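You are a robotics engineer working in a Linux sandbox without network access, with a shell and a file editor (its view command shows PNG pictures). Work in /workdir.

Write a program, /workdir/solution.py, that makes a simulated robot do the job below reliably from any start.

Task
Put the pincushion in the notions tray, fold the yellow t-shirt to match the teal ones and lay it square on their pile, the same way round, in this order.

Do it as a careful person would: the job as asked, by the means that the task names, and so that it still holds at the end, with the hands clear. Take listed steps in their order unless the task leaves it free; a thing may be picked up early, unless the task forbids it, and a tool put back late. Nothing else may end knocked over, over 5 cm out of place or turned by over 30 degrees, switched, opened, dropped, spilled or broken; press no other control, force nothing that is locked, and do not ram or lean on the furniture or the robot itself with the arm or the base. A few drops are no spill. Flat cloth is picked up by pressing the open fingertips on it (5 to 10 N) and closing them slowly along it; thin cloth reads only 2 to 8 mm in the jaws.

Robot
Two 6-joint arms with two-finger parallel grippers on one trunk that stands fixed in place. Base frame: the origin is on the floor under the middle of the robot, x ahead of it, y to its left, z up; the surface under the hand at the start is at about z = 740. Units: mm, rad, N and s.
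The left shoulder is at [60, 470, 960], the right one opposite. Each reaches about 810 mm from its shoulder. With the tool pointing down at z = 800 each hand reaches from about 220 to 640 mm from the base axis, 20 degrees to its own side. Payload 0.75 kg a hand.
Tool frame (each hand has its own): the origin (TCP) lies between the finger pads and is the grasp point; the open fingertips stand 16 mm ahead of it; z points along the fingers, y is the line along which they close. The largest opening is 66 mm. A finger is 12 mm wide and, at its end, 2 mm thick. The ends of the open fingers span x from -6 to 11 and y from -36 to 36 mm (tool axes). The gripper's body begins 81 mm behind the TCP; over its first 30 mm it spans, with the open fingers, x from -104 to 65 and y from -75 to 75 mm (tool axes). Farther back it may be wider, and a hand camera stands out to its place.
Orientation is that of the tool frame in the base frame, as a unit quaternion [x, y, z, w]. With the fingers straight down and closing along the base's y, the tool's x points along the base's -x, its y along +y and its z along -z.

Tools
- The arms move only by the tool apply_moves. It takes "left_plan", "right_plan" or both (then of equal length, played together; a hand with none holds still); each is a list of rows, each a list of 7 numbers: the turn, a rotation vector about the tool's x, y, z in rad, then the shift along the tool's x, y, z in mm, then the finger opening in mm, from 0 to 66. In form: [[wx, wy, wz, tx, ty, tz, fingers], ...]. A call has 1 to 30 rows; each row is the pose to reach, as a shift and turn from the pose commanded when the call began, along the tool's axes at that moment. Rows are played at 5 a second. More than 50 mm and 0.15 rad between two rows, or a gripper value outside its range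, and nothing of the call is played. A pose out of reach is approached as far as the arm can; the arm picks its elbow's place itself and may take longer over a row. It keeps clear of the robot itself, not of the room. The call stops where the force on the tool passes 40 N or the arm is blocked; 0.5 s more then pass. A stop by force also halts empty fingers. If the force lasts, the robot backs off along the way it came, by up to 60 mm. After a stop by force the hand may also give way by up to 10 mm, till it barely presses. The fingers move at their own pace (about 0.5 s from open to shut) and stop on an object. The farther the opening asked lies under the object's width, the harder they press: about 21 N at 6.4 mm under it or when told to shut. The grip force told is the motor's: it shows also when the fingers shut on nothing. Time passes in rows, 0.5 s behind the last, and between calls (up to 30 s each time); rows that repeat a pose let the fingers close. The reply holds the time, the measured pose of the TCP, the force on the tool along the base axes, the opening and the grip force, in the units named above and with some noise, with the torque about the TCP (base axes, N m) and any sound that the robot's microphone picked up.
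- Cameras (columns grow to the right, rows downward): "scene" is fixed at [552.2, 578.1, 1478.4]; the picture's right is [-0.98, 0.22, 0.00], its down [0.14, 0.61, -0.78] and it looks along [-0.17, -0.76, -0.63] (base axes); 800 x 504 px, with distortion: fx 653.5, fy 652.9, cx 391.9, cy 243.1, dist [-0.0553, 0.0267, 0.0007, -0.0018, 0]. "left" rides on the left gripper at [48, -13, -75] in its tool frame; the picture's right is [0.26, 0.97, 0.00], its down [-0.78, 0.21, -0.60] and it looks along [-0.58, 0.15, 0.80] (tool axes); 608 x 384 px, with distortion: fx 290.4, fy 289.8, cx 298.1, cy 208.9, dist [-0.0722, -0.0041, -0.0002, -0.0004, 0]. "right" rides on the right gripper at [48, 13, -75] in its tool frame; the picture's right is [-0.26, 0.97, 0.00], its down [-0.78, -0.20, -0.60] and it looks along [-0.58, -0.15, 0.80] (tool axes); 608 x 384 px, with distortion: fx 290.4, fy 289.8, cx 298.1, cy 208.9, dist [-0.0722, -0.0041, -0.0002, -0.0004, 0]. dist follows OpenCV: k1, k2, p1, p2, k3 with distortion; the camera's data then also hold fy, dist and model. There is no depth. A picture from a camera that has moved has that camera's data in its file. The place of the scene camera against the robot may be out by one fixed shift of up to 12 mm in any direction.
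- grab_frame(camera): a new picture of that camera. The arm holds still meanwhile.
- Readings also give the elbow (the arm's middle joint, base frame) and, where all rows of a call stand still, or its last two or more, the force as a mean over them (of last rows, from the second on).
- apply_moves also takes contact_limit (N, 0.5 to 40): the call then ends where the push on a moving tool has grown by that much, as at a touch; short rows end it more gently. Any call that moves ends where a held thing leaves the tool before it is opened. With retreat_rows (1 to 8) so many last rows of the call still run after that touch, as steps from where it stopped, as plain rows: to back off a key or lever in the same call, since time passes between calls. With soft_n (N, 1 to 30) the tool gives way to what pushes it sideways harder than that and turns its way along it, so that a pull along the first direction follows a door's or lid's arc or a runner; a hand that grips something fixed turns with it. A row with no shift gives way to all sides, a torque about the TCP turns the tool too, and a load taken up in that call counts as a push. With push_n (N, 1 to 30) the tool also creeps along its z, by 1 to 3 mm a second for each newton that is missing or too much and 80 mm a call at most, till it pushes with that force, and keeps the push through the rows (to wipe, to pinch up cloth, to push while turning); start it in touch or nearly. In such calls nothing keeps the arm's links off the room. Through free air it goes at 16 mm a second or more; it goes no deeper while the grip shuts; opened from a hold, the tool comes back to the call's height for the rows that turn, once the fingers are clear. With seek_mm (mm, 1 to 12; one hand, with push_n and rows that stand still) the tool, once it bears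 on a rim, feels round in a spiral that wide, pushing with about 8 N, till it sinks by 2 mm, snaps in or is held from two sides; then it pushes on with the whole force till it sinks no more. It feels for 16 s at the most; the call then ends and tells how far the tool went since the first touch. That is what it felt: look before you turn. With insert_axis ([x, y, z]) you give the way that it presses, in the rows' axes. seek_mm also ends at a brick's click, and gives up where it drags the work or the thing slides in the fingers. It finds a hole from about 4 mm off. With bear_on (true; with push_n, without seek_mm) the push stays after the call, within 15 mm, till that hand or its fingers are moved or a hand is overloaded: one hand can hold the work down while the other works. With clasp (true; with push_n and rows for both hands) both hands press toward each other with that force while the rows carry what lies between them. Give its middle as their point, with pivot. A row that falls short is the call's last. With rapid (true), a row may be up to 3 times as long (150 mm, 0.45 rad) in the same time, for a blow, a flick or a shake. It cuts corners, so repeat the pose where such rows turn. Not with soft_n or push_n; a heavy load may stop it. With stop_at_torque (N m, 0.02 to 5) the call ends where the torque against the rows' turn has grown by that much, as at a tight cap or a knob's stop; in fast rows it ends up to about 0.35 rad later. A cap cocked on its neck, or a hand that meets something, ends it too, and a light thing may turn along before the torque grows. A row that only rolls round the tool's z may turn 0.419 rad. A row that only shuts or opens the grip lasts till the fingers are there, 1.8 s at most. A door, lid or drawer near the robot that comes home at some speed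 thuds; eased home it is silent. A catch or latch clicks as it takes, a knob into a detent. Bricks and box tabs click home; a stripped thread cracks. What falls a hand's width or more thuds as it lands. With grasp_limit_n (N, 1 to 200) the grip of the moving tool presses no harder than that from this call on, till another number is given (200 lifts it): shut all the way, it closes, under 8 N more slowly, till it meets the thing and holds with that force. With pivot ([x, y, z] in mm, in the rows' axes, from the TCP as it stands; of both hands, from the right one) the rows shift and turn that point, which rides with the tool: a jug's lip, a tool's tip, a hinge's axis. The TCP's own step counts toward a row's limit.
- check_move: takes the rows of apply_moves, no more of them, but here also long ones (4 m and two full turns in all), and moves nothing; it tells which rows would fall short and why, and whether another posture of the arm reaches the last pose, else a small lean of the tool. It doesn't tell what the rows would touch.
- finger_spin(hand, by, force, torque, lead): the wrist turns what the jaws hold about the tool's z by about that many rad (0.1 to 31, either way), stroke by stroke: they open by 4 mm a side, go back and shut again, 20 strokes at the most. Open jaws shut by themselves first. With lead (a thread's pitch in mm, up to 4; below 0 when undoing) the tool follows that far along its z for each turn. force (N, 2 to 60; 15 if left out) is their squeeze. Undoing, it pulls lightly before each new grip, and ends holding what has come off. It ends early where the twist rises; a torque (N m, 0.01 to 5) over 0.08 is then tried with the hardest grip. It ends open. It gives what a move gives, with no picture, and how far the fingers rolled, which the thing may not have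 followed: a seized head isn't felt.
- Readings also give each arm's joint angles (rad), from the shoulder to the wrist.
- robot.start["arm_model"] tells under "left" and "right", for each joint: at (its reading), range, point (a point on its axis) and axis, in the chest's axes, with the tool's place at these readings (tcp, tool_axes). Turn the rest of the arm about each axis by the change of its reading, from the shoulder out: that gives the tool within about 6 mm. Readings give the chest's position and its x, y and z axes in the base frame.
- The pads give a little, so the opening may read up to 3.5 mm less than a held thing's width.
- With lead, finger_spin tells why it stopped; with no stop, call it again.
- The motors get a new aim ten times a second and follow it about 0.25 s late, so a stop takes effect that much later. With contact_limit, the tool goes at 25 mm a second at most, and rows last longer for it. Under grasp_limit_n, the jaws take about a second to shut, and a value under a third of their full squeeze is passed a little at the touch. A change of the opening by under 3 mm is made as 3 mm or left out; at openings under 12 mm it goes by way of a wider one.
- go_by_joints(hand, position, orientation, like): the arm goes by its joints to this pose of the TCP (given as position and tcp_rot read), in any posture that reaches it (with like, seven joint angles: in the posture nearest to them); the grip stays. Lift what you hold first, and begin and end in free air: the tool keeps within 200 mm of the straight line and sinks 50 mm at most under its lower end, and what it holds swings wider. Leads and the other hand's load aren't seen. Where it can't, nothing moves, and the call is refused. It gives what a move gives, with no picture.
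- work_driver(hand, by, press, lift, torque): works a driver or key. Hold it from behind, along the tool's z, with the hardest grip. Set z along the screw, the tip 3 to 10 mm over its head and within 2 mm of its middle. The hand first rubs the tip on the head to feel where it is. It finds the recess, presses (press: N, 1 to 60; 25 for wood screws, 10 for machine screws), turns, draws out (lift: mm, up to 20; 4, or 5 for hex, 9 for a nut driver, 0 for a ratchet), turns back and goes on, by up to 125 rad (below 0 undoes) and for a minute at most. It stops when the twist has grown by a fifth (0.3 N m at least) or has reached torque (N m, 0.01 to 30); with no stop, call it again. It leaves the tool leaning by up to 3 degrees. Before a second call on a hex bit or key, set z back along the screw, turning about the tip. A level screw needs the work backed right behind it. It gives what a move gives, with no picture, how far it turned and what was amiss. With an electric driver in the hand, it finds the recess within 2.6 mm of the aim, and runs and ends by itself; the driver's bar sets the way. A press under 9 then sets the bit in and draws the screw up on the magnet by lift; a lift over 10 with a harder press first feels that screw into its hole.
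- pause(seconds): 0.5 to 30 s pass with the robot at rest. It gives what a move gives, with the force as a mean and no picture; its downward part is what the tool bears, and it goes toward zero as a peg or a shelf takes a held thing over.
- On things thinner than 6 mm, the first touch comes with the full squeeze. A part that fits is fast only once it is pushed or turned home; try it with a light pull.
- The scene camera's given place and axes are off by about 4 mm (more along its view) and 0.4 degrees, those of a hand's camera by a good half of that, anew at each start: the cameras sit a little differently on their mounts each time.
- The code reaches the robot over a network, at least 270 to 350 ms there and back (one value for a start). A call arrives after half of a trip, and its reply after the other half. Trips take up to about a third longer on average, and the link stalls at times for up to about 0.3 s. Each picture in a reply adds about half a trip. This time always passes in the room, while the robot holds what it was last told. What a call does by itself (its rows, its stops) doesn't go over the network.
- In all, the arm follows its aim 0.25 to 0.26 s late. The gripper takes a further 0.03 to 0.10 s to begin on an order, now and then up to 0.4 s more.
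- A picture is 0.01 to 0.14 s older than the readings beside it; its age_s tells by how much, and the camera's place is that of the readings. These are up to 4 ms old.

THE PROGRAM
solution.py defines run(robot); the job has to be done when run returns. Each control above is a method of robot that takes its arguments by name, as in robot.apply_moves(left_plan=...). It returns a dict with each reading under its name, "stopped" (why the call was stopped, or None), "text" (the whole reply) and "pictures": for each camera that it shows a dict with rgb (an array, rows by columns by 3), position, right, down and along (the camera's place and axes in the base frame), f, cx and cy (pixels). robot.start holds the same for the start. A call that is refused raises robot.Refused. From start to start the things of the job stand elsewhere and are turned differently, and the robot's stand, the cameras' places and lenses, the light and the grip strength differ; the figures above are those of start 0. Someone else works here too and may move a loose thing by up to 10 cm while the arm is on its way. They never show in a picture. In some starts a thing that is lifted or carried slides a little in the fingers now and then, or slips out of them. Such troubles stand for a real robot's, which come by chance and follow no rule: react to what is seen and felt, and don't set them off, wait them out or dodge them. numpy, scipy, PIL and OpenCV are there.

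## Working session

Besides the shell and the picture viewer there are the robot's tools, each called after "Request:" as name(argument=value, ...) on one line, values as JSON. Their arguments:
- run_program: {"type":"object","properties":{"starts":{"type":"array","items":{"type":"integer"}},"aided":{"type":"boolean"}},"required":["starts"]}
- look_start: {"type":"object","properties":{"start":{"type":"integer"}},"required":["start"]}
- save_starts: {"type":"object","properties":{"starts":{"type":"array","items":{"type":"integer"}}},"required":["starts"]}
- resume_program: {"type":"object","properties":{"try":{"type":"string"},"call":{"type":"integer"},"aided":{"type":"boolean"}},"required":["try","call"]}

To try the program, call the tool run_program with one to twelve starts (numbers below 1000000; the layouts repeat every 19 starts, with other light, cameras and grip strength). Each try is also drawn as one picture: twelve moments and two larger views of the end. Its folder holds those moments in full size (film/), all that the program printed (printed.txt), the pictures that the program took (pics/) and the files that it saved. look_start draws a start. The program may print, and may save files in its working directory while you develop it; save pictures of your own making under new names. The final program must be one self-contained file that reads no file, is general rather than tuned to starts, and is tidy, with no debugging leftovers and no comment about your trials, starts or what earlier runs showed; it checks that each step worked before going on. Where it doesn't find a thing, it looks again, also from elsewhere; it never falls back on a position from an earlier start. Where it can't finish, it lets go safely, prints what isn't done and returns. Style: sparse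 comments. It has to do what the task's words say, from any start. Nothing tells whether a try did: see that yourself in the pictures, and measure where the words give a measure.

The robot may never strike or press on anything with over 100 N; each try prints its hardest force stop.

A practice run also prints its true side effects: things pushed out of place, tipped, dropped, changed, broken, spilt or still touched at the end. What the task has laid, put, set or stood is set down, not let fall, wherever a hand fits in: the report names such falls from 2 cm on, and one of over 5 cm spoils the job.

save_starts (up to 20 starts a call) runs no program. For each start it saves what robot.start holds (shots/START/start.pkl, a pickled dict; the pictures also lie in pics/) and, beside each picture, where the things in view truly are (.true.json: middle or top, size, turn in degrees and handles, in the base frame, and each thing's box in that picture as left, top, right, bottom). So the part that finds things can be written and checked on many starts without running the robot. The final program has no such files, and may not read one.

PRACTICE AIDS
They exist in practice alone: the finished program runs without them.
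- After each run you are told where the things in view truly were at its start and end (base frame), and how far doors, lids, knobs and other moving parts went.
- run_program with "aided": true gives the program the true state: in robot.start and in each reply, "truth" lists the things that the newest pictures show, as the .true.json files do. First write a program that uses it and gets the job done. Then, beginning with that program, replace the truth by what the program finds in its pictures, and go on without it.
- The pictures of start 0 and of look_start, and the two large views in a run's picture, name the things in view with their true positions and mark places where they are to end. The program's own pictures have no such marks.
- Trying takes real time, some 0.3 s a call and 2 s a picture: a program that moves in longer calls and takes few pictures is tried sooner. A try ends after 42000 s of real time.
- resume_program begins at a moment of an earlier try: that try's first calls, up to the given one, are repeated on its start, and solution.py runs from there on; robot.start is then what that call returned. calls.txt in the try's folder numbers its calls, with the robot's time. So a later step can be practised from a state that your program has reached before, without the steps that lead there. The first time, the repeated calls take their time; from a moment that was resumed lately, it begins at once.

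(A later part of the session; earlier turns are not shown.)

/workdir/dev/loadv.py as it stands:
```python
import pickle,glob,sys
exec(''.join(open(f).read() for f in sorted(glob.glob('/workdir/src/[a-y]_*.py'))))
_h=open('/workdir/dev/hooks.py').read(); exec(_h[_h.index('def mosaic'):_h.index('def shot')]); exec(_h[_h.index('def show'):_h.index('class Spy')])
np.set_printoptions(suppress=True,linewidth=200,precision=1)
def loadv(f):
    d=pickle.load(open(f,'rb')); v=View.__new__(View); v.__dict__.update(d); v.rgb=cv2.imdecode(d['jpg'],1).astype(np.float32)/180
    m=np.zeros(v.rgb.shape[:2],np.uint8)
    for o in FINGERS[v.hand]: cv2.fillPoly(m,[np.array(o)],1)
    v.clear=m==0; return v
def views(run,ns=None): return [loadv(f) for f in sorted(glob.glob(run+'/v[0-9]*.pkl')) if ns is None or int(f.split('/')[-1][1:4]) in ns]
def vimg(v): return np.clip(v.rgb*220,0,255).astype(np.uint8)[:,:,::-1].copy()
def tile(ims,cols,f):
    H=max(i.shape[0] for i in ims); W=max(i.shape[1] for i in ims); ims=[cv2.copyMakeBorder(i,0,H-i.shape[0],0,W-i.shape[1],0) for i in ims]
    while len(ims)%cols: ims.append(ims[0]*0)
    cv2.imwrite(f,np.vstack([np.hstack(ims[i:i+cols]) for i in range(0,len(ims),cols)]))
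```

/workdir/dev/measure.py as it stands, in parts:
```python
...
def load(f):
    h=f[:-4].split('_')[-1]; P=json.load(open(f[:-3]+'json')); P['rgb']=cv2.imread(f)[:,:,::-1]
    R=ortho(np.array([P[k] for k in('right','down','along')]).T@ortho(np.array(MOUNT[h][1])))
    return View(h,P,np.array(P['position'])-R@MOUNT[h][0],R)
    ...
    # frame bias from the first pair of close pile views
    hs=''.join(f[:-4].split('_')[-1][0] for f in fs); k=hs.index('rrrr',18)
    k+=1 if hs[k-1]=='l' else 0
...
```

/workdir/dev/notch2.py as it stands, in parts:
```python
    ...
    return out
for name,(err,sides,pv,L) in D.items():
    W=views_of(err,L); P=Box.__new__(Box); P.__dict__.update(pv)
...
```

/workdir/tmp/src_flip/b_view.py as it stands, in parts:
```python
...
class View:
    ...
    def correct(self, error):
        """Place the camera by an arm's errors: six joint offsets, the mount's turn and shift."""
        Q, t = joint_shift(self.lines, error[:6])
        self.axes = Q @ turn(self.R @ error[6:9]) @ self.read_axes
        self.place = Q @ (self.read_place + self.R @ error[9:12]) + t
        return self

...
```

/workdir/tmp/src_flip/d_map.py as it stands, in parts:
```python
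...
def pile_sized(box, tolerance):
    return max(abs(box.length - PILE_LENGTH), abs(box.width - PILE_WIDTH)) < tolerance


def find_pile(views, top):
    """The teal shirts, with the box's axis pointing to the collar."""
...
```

Request:
run_program(starts=[763,761,762,764,767,768,771,772,773,776])

```text
start 763: the program ran to its end; ended at 325 s after 140 calls; force stops 0; side effects: none; picture: runs/045_start763/film.png
truly, at the start (base frame, mm): pincushion middle [307.0, 95.0, 756.0], turned -28.0 degrees; notions tray top [553.0, -401.0, 745.0], turned -57.0 degrees; yellow t-shirt middle [359.0, -178.0, 770.0], its own corners (two of the hem, then the upper outer ends) [[305.0, -195.0, 741.0], [316.0, -132.0, 741.0], [339.0, -82.0, 741.0], [404.0, -194.0, 741.0]], the middle of its top edge [346.0, -126.0, 773.0], 21% lying open; notions tray middle [553.0, -401.0, 751.0], turned -57.0 degrees; binding reel middle [593.0, -435.0, 753.0], turned -72.0 degrees; folded teal t-shirt middle [324.0, -542.0, 770.0], turned -81.0 degrees; folded teal t-shirt middle [320.0, -546.0, 750.0], turned -83.0 degrees; fabric bolt middle [750.0, -551.0, 794.0], turned -90.0 degrees; fabric bolt middle [750.0, -559.0, 758.0], turned -93.0 degrees
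truly, at the end (base frame, mm): pincushion middle [527.0, -398.0, 761.0], turned -87.0 degrees; notions tray top [553.0, -401.0, 745.0], turned -57.0 degrees; yellow t-shirt middle [315.0, -535.0, 797.0], its own corners (two of the hem, then the upper outer ends) [[390.0, -451.0, 782.0], [385.0, -591.0, 784.0], [360.0, -565.0, 791.0], [362.0, -530.0, 785.0]], the middle of its top edge [416.0, -517.0, 781.0], 28% lying open; ball of yarn middle [660.0, 410.0, 1149.0], turned 6.0 degrees
Done: the pincushion is in the tray, and the yellow t-shirt is folded on the pile.

start 761: the program ran to its end; ended at 325 s after 142 calls; force stops 0; side effects: none; picture: runs/045_start761/film.png
truly, at the start (base frame, mm): pincushion middle [306.0, 87.0, 756.0], turned 37.0 degrees; notions tray top [605.0, -369.0, 745.0], turned -76.0 degrees; yellow t-shirt middle [426.0, -86.0, 770.0], its own corners (two of the hem, then the upper outer ends) [[381.0, -121.0, 741.0], [370.0, -58.0, 741.0], [375.0, -3.0, 741.0], [474.0, -87.0, 741.0]], the middle of its top edge [396.0, -43.0, 772.0], 21% lying open; folded teal t-shirt middle [365.0, -385.0, 770.0], turned -70.0 degrees; folded teal t-shirt middle [362.0, -390.0, 750.0], turned -72.0 degrees; notions tray middle [605.0, -369.0, 751.0], turned -76.0 degrees; binding reel middle [632.0, -414.0, 753.0], turned -91.0 degrees
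truly, at the end (base frame, mm): pincushion middle [594.0, -347.0, 761.0], turned -16.0 degrees; yellow t-shirt middle [360.0, -383.0, 794.0], its own corners (two of the hem, then the upper outer ends) [[432.0, -297.0, 788.0], [455.0, -429.0, 784.0], [378.0, -356.0, 787.0], [421.0, -395.0, 798.0]], the middle of its top edge [455.0, -353.0, 783.0], 28% lying open; folded teal t-shirt middle [368.0, -382.0, 770.0], turned -71.0 degrees; folded teal t-shirt middle [366.0, -376.0, 750.0], turned -72.0 degrees
Done: the pincushion is in the tray, and the yellow t-shirt is folded on the pile.

start 762: the program ran to its end; ended at 949 s after 374 calls; force stops 0; side effects: none; picture: runs/045_start762/film.png
truly, at the start (base frame, mm): pincushion middle [290.0, 159.0, 756.0], turned 124.0 degrees; notions tray top [538.0, -276.0, 745.0], turned -96.0 degrees; yellow t-shirt middle [355.0, -55.0, 770.0], its own corners (two of the hem, then the upper outer ends) [[298.0, -60.0, 741.0], [323.0, -1.0, 741.0], [357.0, 43.0, 741.0], [395.0, -81.0, 741.0]], the middle of its top edge [354.0, -2.0, 773.0], 22% lying open; folded teal t-shirt middle [327.0, -316.0, 770.0], turned -75.0 degrees; folded teal t-shirt middle [323.0, -320.0, 750.0], turned -78.0 degrees; notions tray middle [538.0, -276.0, 751.0], turned -96.0 degrees; binding reel middle [548.0, -327.0, 753.0], turned -111.0 degrees
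truly, at the end (base frame, mm): pincushion middle [516.0, -276.0, 761.0], turned 78.0 degrees; notions tray top [536.0, -276.0, 745.0], turned -95.0 degrees; yellow t-shirt middle [310.0, -320.0, 795.0], its own corners (two of the hem, then the upper outer ends) [[364.0, -265.0, 787.0], [380.0, -362.0, 794.0], [332.0, -351.0, 800.0], [371.0, -313.0, 793.0]], the middle of its top edge [412.0, -300.0, 785.0], 30% lying open; folded teal t-shirt middle [328.0, -319.0, 770.0], turned -76.0 degrees; folded teal t-shirt middle [326.0, -313.0, 750.0], turned -77.0 degrees
Done: the pincushion is in the tray, and the yellow t-shirt is folded on the pile.

start 764: the program ran to its end; ended at 297 s after 131 calls; force stops 0; side effects: none; picture: runs/045_start764/film.png
truly, at the start (base frame, mm): pincushion middle [285.0, 117.0, 756.0], turned 53.0 degrees; notions tray top [616.0, -370.0, 745.0], turned -72.0 degrees; yellow t-shirt middle [424.0, -6.0, 770.0], its own corners (two of the hem, then the upper outer ends) [[381.0, -44.0, 741.0], [366.0, 19.0, 741.0], [367.0, 74.0, 741.0], [472.0, -3.0, 741.0]], the middle of its top edge [391.0, 36.0, 772.0], 21% lying open; folded teal t-shirt middle [398.0, -421.0, 770.0], turned -82.0 degrees; folded teal t-shirt middle [393.0, -425.0, 750.0], turned -85.0 degrees; notions tray middle [616.0, -370.0, 751.0], turned -72.0 degrees
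truly, at the end (base frame, mm): pincushion middle [603.0, -347.0, 761.0], turned -4.0 degrees; notions tray top [616.0, -370.0, 745.0], turned -72.0 degrees; yellow t-shirt middle [389.0, -415.0, 800.0], its own corners (two of the hem, then the upper outer ends) [[475.0, -360.0, 788.0], [468.0, -444.0, 782.0], [415.0, -408.0, 812.0], [419.0, -390.0, 802.0]], the middle of its top edge [483.0, -413.0, 782.0], 27% lying open; folded teal t-shirt middle [397.0, -421.0, 770.0], turned -84.0 degrees; folded teal t-shirt middle [393.0, -416.0, 750.0], turned -85.0 degrees
Done: the pincushion is in the tray, and the yellow t-shirt is folded on the pile.

start 767: the program ran to its end; ended at 873 s after 336 calls; force stops 0; side effects: none; picture: runs/045_start767/film.png
truly, at the start (base frame, mm): pincushion middle [243.0, 20.0, 756.0], turned -25.0 degrees; notions tray top [563.0, -353.0, 745.0], turned -53.0 degrees; yellow t-shirt middle [401.0, -94.0, 770.0], its own corners (two of the hem, then the upper outer ends) [[344.0, -88.0, 741.0], [379.0, -35.0, 741.0], [421.0, 1.0, 741.0], [435.0, -127.0, 741.0]], the middle of its top edge [409.0, -42.0, 772.0], 22% lying open; folded teal t-shirt middle [302.0, -362.0, 770.0], turned -78.0 degrees; folded teal t-shirt middle [298.0, -367.0, 750.0], turned -80.0 degrees; notions tray middle [563.0, -353.0, 751.0], turned -53.0 degrees; binding reel middle [605.0, -384.0, 753.0], turned -68.0 degrees
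truly, at the end (base frame, mm): pincushion middle [543.0, -340.0, 761.0], turned -20.0 degrees; notions tray top [563.0, -353.0, 745.0], turned -53.0 degrees; yellow t-shirt middle [296.0, -366.0, 799.0], its own corners (two of the hem, then the upper outer ends) [[358.0, -303.0, 783.0], [354.0, -384.0, 789.0], [323.0, -337.0, 806.0], [323.0, -378.0, 806.0]], the middle of its top edge [405.0, -356.0, 783.0], 29% lying open; folded teal t-shirt middle [304.0, -362.0, 770.0], turned -81.0 degrees; folded teal t-shirt middle [301.0, -358.0, 750.0], turned -81.0 degrees; ball of yarn middle [660.0, 410.0, 1149.0], turned 6.0 degrees
Done: the pincushion is in the tray, and the yellow t-shirt is folded on the pile.

start 768: the program ran to its end; ended at 343 s after 151 calls; force stops 0; side effects: none; picture: runs/045_start768/film.png
truly, at the start (base frame, mm): pincushion middle [327.0, 175.0, 756.0], turned -85.0 degrees; notions tray top [648.0, -386.0, 745.0], turned -126.0 degrees; yellow t-shirt middle [441.0, -43.0, 770.0], its own corners (two of the hem, then the upper outer ends) [[385.0, -55.0, 741.0], [403.0, 7.0, 741.0], [431.0, 54.0, 741.0], [483.0, -65.0, 741.0]], the middle of its top edge [433.0, 9.0, 773.0], 22% lying open; folded teal t-shirt middle [425.0, -396.0, 770.0], turned -92.0 degrees; folded teal t-shirt middle [419.0, -403.0, 750.0], turned -95.0 degrees; notions tray middle [648.0, -386.0, 751.0], turned -126.0 degrees; binding reel middle [631.0, -435.0, 753.0], turned -141.0 degrees
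truly, at the end (base frame, mm): pincushion middle [662.0, -362.0, 761.0], turned -153.0 degrees; notions tray top [648.0, -385.0, 745.0], turned -126.0 degrees; yellow t-shirt middle [408.0, -391.0, 798.0], its own corners (two of the hem, then the upper outer ends) [[466.0, -365.0, 783.0], [456.0, -455.0, 787.0], [451.0, -371.0, 806.0], [445.0, -420.0, 803.0]], the middle of its top edge [515.0, -396.0, 783.0], 28% lying open; folded teal t-shirt middle [421.0, -396.0, 770.0], turned -95.0 degrees; folded teal t-shirt middle [415.0, -393.0, 750.0], turned -94.0 degrees
Done: the pincushion is in the tray, and the yellow t-shirt is folded on the pile.

start 771: the program ran to its end; ended at 855 s after 345 calls; force stops 0; side effects: none; picture: runs/045_start771/film.png
truly, at the start (base frame, mm): pincushion middle [291.0, 281.0, 756.0], turned -164.0 degrees; notions tray top [558.0, -308.0, 745.0], turned -102.0 degrees; yellow t-shirt middle [370.0, -57.0, 770.0], its own corners (two of the hem, then the upper outer ends) [[317.0, -80.0, 741.0], [322.0, -16.0, 741.0], [340.0, 35.0, 741.0], [416.0, -69.0, 741.0]], the middle of its top edge [351.0, -8.0, 773.0], 22% lying open; folded teal t-shirt middle [299.0, -260.0, 770.0], turned -86.0 degrees; folded teal t-shirt middle [295.0, -267.0, 750.0], turned -89.0 degrees; notions tray middle [558.0, -308.0, 751.0], turned -102.0 degrees; binding reel middle [563.0, -360.0, 753.0], turned -117.0 degrees
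truly, at the end (base frame, mm): pincushion middle [546.0, -297.0, 761.0], turned 124.0 degrees; notions tray top [559.0, -308.0, 745.0], turned -102.0 degrees; yellow t-shirt middle [290.0, -259.0, 798.0], its own corners (two of the hem, then the upper outer ends) [[372.0, -220.0, 801.0], [354.0, -310.0, 788.0], [320.0, -260.0, 797.0], [328.0, -283.0, 810.0]], the middle of its top edge [392.0, -263.0, 782.0], 27% lying open; folded teal t-shirt middle [301.0, -258.0, 770.0], turned -88.0 degrees; folded teal t-shirt middle [305.0, -256.0, 750.0], turned -88.0 degrees
Done: the pincushion is in the tray, and the yellow t-shirt is folded on the pile.

start 772: the program ran to its end; ended at 389 s after 167 calls; force stops 0; side effects: none; picture: runs/045_start772/film.png
truly, at the start (base frame, mm): pincushion middle [347.0, 258.0, 756.0], turned -101.0 degrees; notions tray top [554.0, -243.0, 745.0], turned -84.0 degrees; yellow t-shirt middle [494.0, 44.0, 770.0], its own corners (two of the hem, then the upper outer ends) [[443.0, 18.0, 741.0], [444.0, 82.0, 741.0], [459.0, 135.0, 741.0], [541.0, 35.0, 741.0]], the middle of its top edge [473.0, 93.0, 773.0], 22% lying open; folded teal t-shirt middle [343.0, -369.0, 770.0], turned -91.0 degrees; folded teal t-shirt middle [337.0, -376.0, 750.0], turned -94.0 degrees
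truly, at the end (base frame, mm): pincushion middle [544.0, -231.0, 761.0], turned -168.0 degrees; notions tray top [554.0, -243.0, 745.0], turned -84.0 degrees; yellow t-shirt middle [326.0, -364.0, 798.0], its own corners (two of the hem, then the upper outer ends) [[402.0, -347.0, 787.0], [390.0, -405.0, 790.0], [361.0, -340.0, 793.0], [376.0, -386.0, 810.0]], the middle of its top edge [428.0, -366.0, 782.0], 27% lying open; folded teal t-shirt middle [344.0, -368.0, 770.0], turned -93.0 degrees; folded teal t-shirt middle [342.0, -367.0, 750.0], turned -94.0 degrees
Done: the pincushion is in the tray, and the yellow t-shirt is folded on the pile.

start 773: the program ran to its end; ended at 1689 s after 655 calls; force stops 0; side effects: none; picture: runs/045_start773/film.png
truly, at the start (base frame, mm): pincushion middle [247.0, 214.0, 756.0], turned -125.0 degrees; notions tray top [551.0, -396.0, 745.0], turned -63.0 degrees; yellow t-shirt middle [394.0, 4.0, 770.0], its own corners (two of the hem, then the upper outer ends) [[348.0, -29.0, 741.0], [339.0, 34.0, 741.0], [345.0, 89.0, 741.0], [442.0, 3.0, 741.0]], the middle of its top edge [365.0, 49.0, 772.0], 21% lying open; folded teal t-shirt middle [316.0, -424.0, 770.0], turned -89.0 degrees; folded teal t-shirt middle [312.0, -431.0, 750.0], turned -91.0 degrees
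truly, at the end (base frame, mm): pincushion middle [536.0, -372.0, 761.0], turned 174.0 degrees; notions tray top [551.0, -396.0, 745.0], turned -63.0 degrees; yellow t-shirt middle [336.0, -422.0, 801.0], its own corners (two of the hem, then the upper outer ends) [[380.0, -404.0, 782.0], [387.0, -440.0, 785.0], [376.0, -411.0, 804.0], [366.0, -445.0, 806.0]], the middle of its top edge [445.0, -436.0, 782.0], 27% lying open; folded teal t-shirt middle [344.0, -421.0, 770.0], turned -92.0 degrees; folded teal t-shirt middle [346.0, -419.0, 750.0], turned -92.0 degrees
Done: the pincushion is in the tray, and the yellow t-shirt is folded on the pile.

start 776: the program ran to its end; ended at 417 s after 176 calls; force stops 0; side effects: none; picture: runs/045_start776/film.png
truly, at the start (base frame, mm): pincushion middle [369.0, 205.0, 756.0], turned 86.0 degrees; notions tray top [587.0, -269.0, 745.0], turned -72.0 degrees; yellow t-shirt middle [373.0, 45.0, 770.0], its own corners (two of the hem, then the upper outer ends) [[315.0, 43.0, 741.0], [343.0, 101.0, 741.0], [379.0, 142.0, 741.0], [411.0, 17.0, 741.0]], the middle of its top edge [374.0, 98.0, 772.0], 21% lying open; folded teal t-shirt middle [338.0, -443.0, 770.0], turned -76.0 degrees
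truly, at the end (base frame, mm): pincushion middle [579.0, -241.0, 761.0], turned 21.0 degrees; notions tray top [587.0, -269.0, 745.0], turned -72.0 degrees; yellow t-shirt middle [316.0, -452.0, 794.0], its own corners (two of the hem, then the upper outer ends) [[381.0, -356.0, 782.0], [379.0, -531.0, 798.0], [353.0, -497.0, 793.0], [359.0, -457.0, 785.0]], the middle of its top edge [419.0, -450.0, 783.0], 31% lying open; folded teal t-shirt middle [333.0, -453.0, 770.0], turned -83.0 degrees; folded teal t-shirt middle [327.0, -443.0, 750.0], turned -82.0 degrees
Done: the pincushion is in the tray, and the yellow t-shirt is folded on the pile.
```

```bash
cd /workdir && cmp solution.py runs/045_start763/solution.py && echo same && ls runs/045_start763/pics | wc -l && cat > tmp/true045.py <<'E'
# 763: no true end pose of the pile was reported, assumed from the shirt; 776: lower teal start assumed
T={763:((324,-542),(320,-546),(322,-534,-82),(320,-530),(315,-535),(416,-517)),
761:((365,-385),(362,-390),(368,-382,-71),(366,-376),(360,-383),(455,-353)),
762:((327,-316),(323,-320),(328,-319,-76),(326,-313),(310,-320),(412,-300)),
764:((398,-421),(393,-425),(397,-421,-84),(393,-416),(389,-415),(483,-413)),
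767:((302,-362),(298,-367),(304,-362,-81),(301,-358),(296,-366),(405,-356)),
768:((425,-396),(419,-403),(421,-396,-95),(415,-393),(408,-391),(515,-396)),
771:((299,-260),(295,-267),(301,-258,-88),(305,-256),(290,-259),(392,-263)),
772:((343,-369),(337,-376),(344,-368,-93),(342,-367),(326,-364),(428,-366)),
773:((316,-424),(312,-431),(344,-421,-92),(346,-419),(336,-422),(445,-436)),
776:((338,-443),(334,-448),(333,-453,-83),(327,-443),(316,-452),(419,-450))}
E
python3 dev/measure.py 045 && cp tmp/b.png tmp/m045.png; python3 tmp/rej3.py 045
```

```text
same
90
763 bias [ 2. -1.] size [206. 182.] over back/right/front/left [ 1.  9.  6. -7.] side min 75.0 mid [-7. -0.] neck [95.  4.] pile moved 8 16
761 bias [ 7. -2.] size [196. 186.] over back/right/front/left [-4.  3.  2.  2.] side min 80.0 mid [-8.  2.] neck [92. -1.] pile moved 4 15
762 bias [-6.  0.] size [215. 188.] over back/right/front/left [14. -1.  1.  8.] side min 85.0 mid [-18.   3.] neck [86. -2.] pile moved 3 8
764 bias [ 2. -3.] size [197. 180.] over back/right/front/left [-5. -3.  3.  2.] side min 78.0 mid [-7.  7.] neck [86. -1.] pile moved 1 9
767 bias [-4. -2.] size [210. 186.] over back/right/front/left [-3. 10. 14. -3.] side min 76.0 mid [-9. -3.] neck [101. -10.] pile moved 2 9
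768 bias [-5. -0.] size [202. 186.] over back/right/front/left [ 3.  3. -0.  2.] side min 83.0 mid [-13.   4.] neck [94.  8.] pile moved 4 11
771 bias [ 7. -2.] size [200. 178.] over back/right/front/left [ 1.  1.  0. -3.] side min 76.0 mid [-11.  -1.] neck [91. -8.] pile moved 3 15
772 bias [-6. -1.] size [198. 176.] over back/right/front/left [ 3. -3. -4. -1.] side min 82.0 mid [-18.   3.] neck [84.  6.] pile moved 1 10
763 shirt looks 7
   0.98 over b/r/f/l [-4.  3. 12. -1.] |
761 shirt looks 7
   0.94 over b/r/f/l [-4.  1.  6.  7.] |
762 shirt looks 30
   1.19 over b/r/f/l [-5. 12. 18.  1.] |   1.38 over b/r/f/l [-5.  7. 18.  1.] |
   1.3 over b/r/f/l [12.  1. -2. 13.] |   0.82 over b/r/f/l [12.  5. -0.  5.] |
764 shirt looks 6
   0.74 over b/r/f/l [-8. -9.  7.  3.] |
767 shirt looks 31
   0.97 over b/r/f/l [-4.  5. 16. -5.] |
768 shirt looks 9
   0.7 over b/r/f/l [-4.  0.  5.  6.] |
771 shirt looks 29
   1.03 over b/r/f/l [-8.  2. 18. -6.] |
   0.95 over b/r/f/l [ 0. -2.  0.  0.] |
772 shirt looks 11
   0.86 over b/r/f/l [-4. -8. -2.  2.] |
773 shirt looks 66
   1.06 over b/r/f/l [ 0.  4. 12.  2.] |
   0.87 over b/r/f/l [ -6.   0.   8. -12.] |
776 shirt looks 11
   1.7 over b/r/f/l [ 4.  5.  4. 17.] |   0.78 over b/r/f/l [4. 5. 4. 5.] |Traceback (most recent call last):
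  File "/workdir/dev/measure.py", line 18, in <module>
    p0=find_pile([load(f).correct(err['right']) for f in fs[k:k+2]],top); bias=p0.centre-(np.array(a)+b)/2
                                                                               ^^^^^^^^^
AttributeError: 'NoneType' object has no attribute 'centre'
```

View /workdir/tmp/m045.png

```text
The path /workdir/tmp/m045.png does not exist. Please provide a valid path.
```

```bash
cd /workdir && python3 - <<'E'
p='dev/measure.py'; s=open(p).read()
old=s[s.index("k=hs.index('rrrr',18)"):s.index("; bias=p0.centre")]
new='''p0=None; k=17
    while p0 is None or not pile_sized(p0,12):
        k=hs.index('lrrrr',k)+2; p0=find_pile([load(f).correct(err['right']) for f in fs[k:k+2]],top)
    pass'''
open(p,'w').write(s.replace(old,new))
E
python3 dev/measure.py 045 && cp tmp/b.png tmp/m045.png; python3 dev/keepstacks.py 045 >/dev/null; sed 's/^for name,(err,sides,pv,L) in D.items():/for name,(err,sides,pv,L) in [x for x in D.items() if x[0][0]=="7"]:/' dev/notch2.py > tmp/n45.py; python3 tmp/n45.py; cp tmp/b.png tmp/n045.png
```

```text
763 bias [ 2. -1.] size [206. 182.] over back/right/front/left [ 1.  9.  6. -7.] side min 75.0 mid [-7. -0.] neck [95.  4.] pile moved 8 16
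761 bias [ 7. -2.] size [196. 186.] over back/right/front/left [-4.  3.  2.  2.] side min 80.0 mid [-8.  2.] neck [92. -1.] pile moved 4 15
762 bias [-6.  0.] size [215. 188.] over back/right/front/left [14. -1.  1.  8.] side min 85.0 mid [-18.   3.] neck [86. -2.] pile moved 3 8
764 bias [ 2. -3.] size [197. 180.] over back/right/front/left [-5. -3.  3.  2.] side min 78.0 mid [-7.  7.] neck [86. -1.] pile moved 1 9
767 bias [-4. -2.] size [210. 186.] over back/right/front/left [-3. 10. 14. -3.] side min 76.0 mid [-9. -3.] neck [101. -10.] pile moved 2 9
768 bias [-5. -0.] size [202. 186.] over back/right/front/left [ 3.  3. -0.  2.] side min 83.0 mid [-13.   4.] neck [94.  8.] pile moved 4 11
771 bias [ 7. -2.] size [200. 178.] over back/right/front/left [ 1.  1.  0. -3.] side min 76.0 mid [-11.  -1.] neck [91. -8.] pile moved 3 15
772 bias [-6. -1.] size [198. 176.] over back/right/front/left [ 3. -3. -4. -1.] side min 82.0 mid [-18.   3.] neck [84.  6.] pile moved 1 10
773 bias [-3.  0.] size [202. 168.] over back/right/front/left [ -6.   6.   8. -19.] side min 64.0 mid [-8. -1.] neck [101. -11.] pile moved 28 36
776 bias [ 2. -1.] size [211. 198.] over back/right/front/left [10.  5.  2. 13.] side min 86.0 mid [-17.   3.] neck [86. -8.] pile moved 11 9
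761.0 1.01 11.6 [ 6.  8. 11.] 
762.0 1.38 8.0 [4. 6. 8.] 
762.1 0.96 8.0 [6. 8. 6.] 
763.0 0.92 6.4 [6. 6. 4.] 
764.0 0.74 6.4 [4. 6. 6.] 
767.0 0.97 8.0 [6. 8. 7.] 
768.0 0.71 8.0 [6. 8. 4.] 
771.0 0.91 8.0 [8. 8. 6.] 
771.1 0.95 8.0 [4. 8. 7.] 
772.0 0.86 5.6 [6. 4. 4.] 
773.0 1.06 6.0 [6. 8. 6.] 
773.1 0.95 8.0 [10.  6.  4.] 
776.0 0.78 7.2 [7. 6. 6.] 
```

View /workdir/tmp/m045.png

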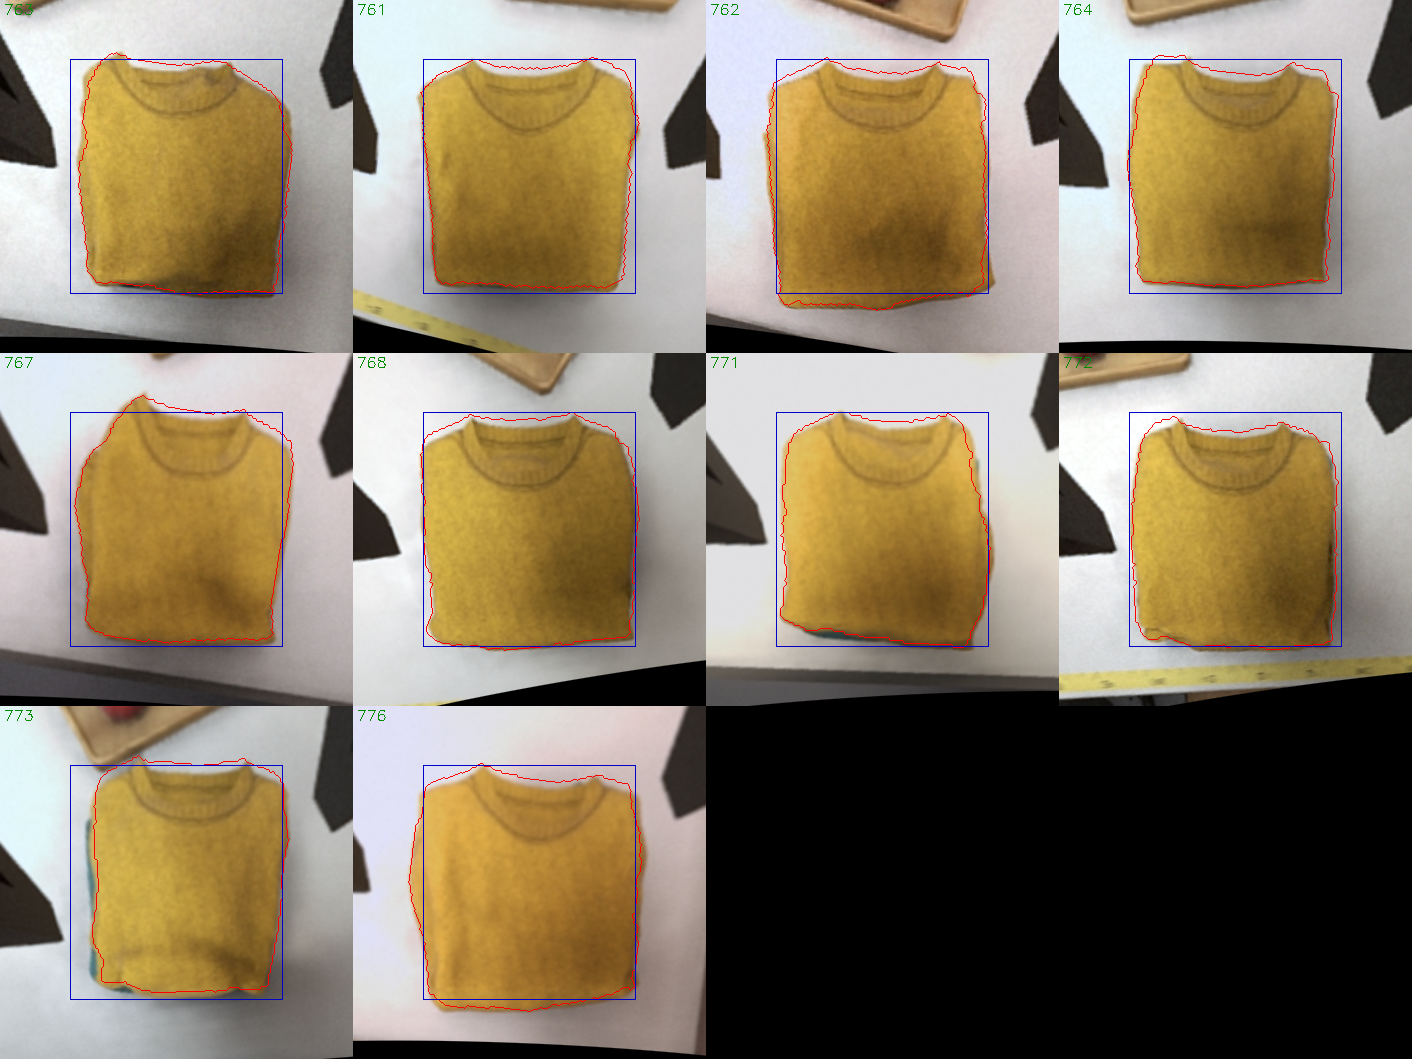

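View /workdir/tmp/n045.png

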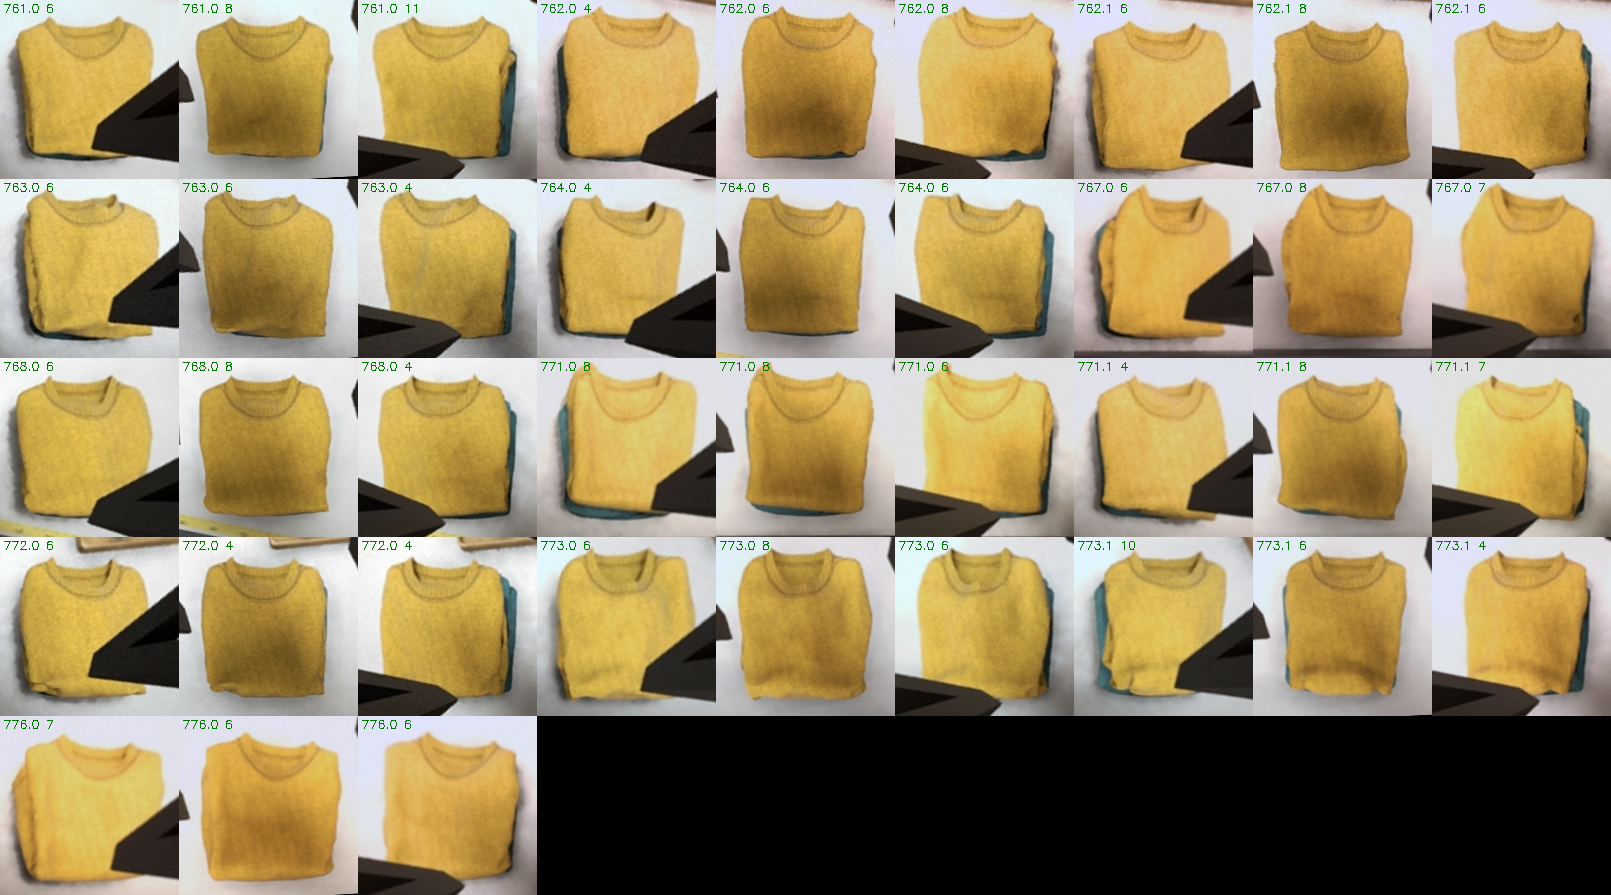

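```bash
cd /workdir && cat runs/045_*/calls.txt | awk '{$1="";$2="";$3="";print}' | sort | uniq -c; for n in 762 767 771 772 776; do python3 dev/looks.py 045 $n >/dev/null; cp tmp/a.png tmp/l$n.png; done; python3 dev/looks.py 045 773 >/dev/null; python3 - <<'E'
import cv2,numpy as np
a=np.vstack([cv2.imread(f'tmp/l{n}.png') for n in (762,767,771)]); b=np.vstack([cv2.imread(f) for f in ('tmp/a.png','tmp/l772.png','tmp/l776.png')])
H=max(len(a),len(b)); pad=lambda i:cv2.copyMakeBorder(i,0,H-len(i),0,20,0)
cv2.imwrite('tmp/a1.png',cv2.resize(np.hstack([pad(a),pad(b)]),None,fx=.58,fy=.58,interpolation=cv2.INTER_AREA))
E
grep -n "print(\|open(\|imread\|imwrite\|pickle\|^import\|^from" solution.py; grep -n "#" solution.py | cut -c1-150; awk 'length>125' solution.py | wc -l
```

```text
   1861    apply_moves
     22    go_by_joints
    734    grab_frame
2:from functools import partial
3:from itertools import permutations, product
5:import cv2
6:import numpy as np
7:from scipy import ndimage, optimize
8:from scipy.spatial.transform import Rotation
498:def footprint(views, colour, height):
589:    red = footprint(views, is_red, floor + CUSHION_HEIGHT / 2)[0]
603:    woods = [footprint(views, partial(is_wood, pale=pale), TRAY_RIM - 4)[0] & top for pale in (0.83, 0.79, 0.75)]
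610:    wood, known = footprint(views, is_wood, TRAY_RIM - 4)
621:    parts = blobs(grow(grow(footprint(views, is_teal, PILE_TOP / 2 - 2)[0] & top, -4), 4))
772:            cloth, seen = footprint([view], is_yellow, PILE_TOP + 14)
812:    parts = blobs(grow(grow(footprint(views, is_yellow, 5)[0] & top, -2), 2))
941:        hull = np.any([footprint(views, is_yellow, height)[0] for height in range(28, 77, 8)], axis=0)
1008:        taken = footprint(views, is_yellow, 10)[0] | self.pile.mask() | self.tray.mask()
1423:        print("Done: the pincushion is in the tray, and the yellow t-shirt is folded on the pile.")
1425:        print(f"Not done: {'; '.join(to_do)} ({reason}).")
1429:        print(f"The hands could not be taken away ({reason}).")
26:# ---------------------------------------------------------------- geometry
143:# ---------------------------------------------------------------- pictures
145:# Where the open fingers stand in a hand camera's picture, with a margin.
228:# ---------------------------------------------------------------- calibration
310:# ---------------------------------------------------------------- arms
467:# ---------------------------------------------------------------- maps of the table
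629:# ---------------------------------------------------------------- the shirt's shape
631:# Points on the flat shirt's outline, along and across it from the middle of its top edge.
816:# ---------------------------------------------------------------- the job
818:# Fingertip place, yaw and lean toward that yaw, for pictures of the table's borders.
829:# The untidiness that is put up with at each further fold.
832:# Each side's fold line, from the middle, at the shoulder and at the hem; the folds slacken when the shirt is lifted.
836:# Steps inward from a fold line, and heights.
839:# Places along the pile, heights and mm a row; the stroke also has the opening and a step outward.
855:    # ------------------------------------------------------------ looking
945:    # ------------------------------------------------------------ pincushion
1036:    # ------------------------------------------------------------ handling cloth
1074:                # The arm is stiffer near its shoulder.
1119:    # ------------------------------------------------------------ spreading the shirt
1176:            # Strung out by this sleeve, a shirt that lies face down comes to lie face up.
1212:    # ------------------------------------------------------------ folding
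1250:    # ------------------------------------------------------------ onto the pile
1326:        # A wide bite takes in the tucked sides too, so that they don't fall open.
1333:        # The opened fingers stroke the pinched ridge flat.
2
```

View /workdir/tmp/a1.png

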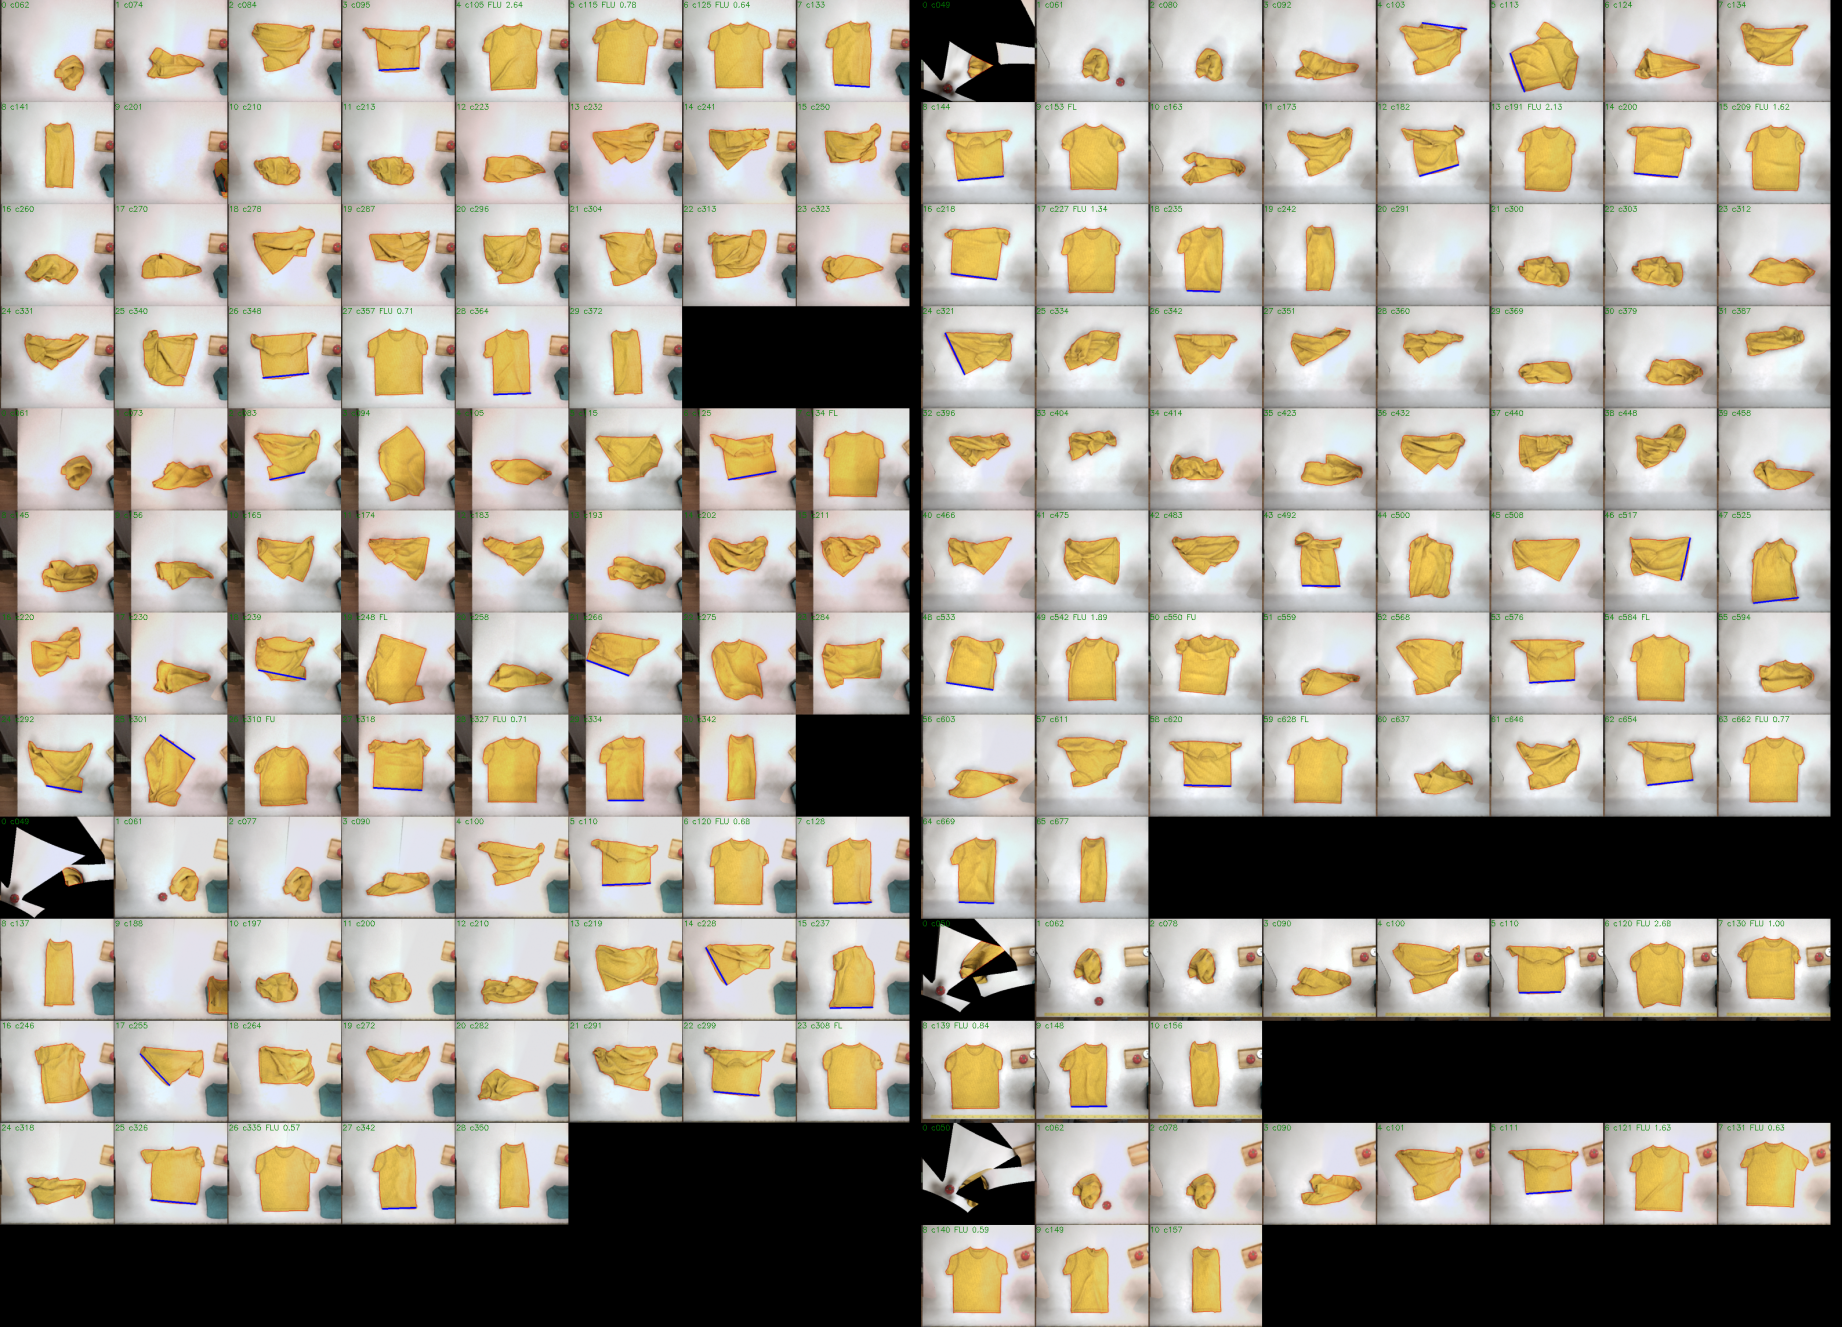

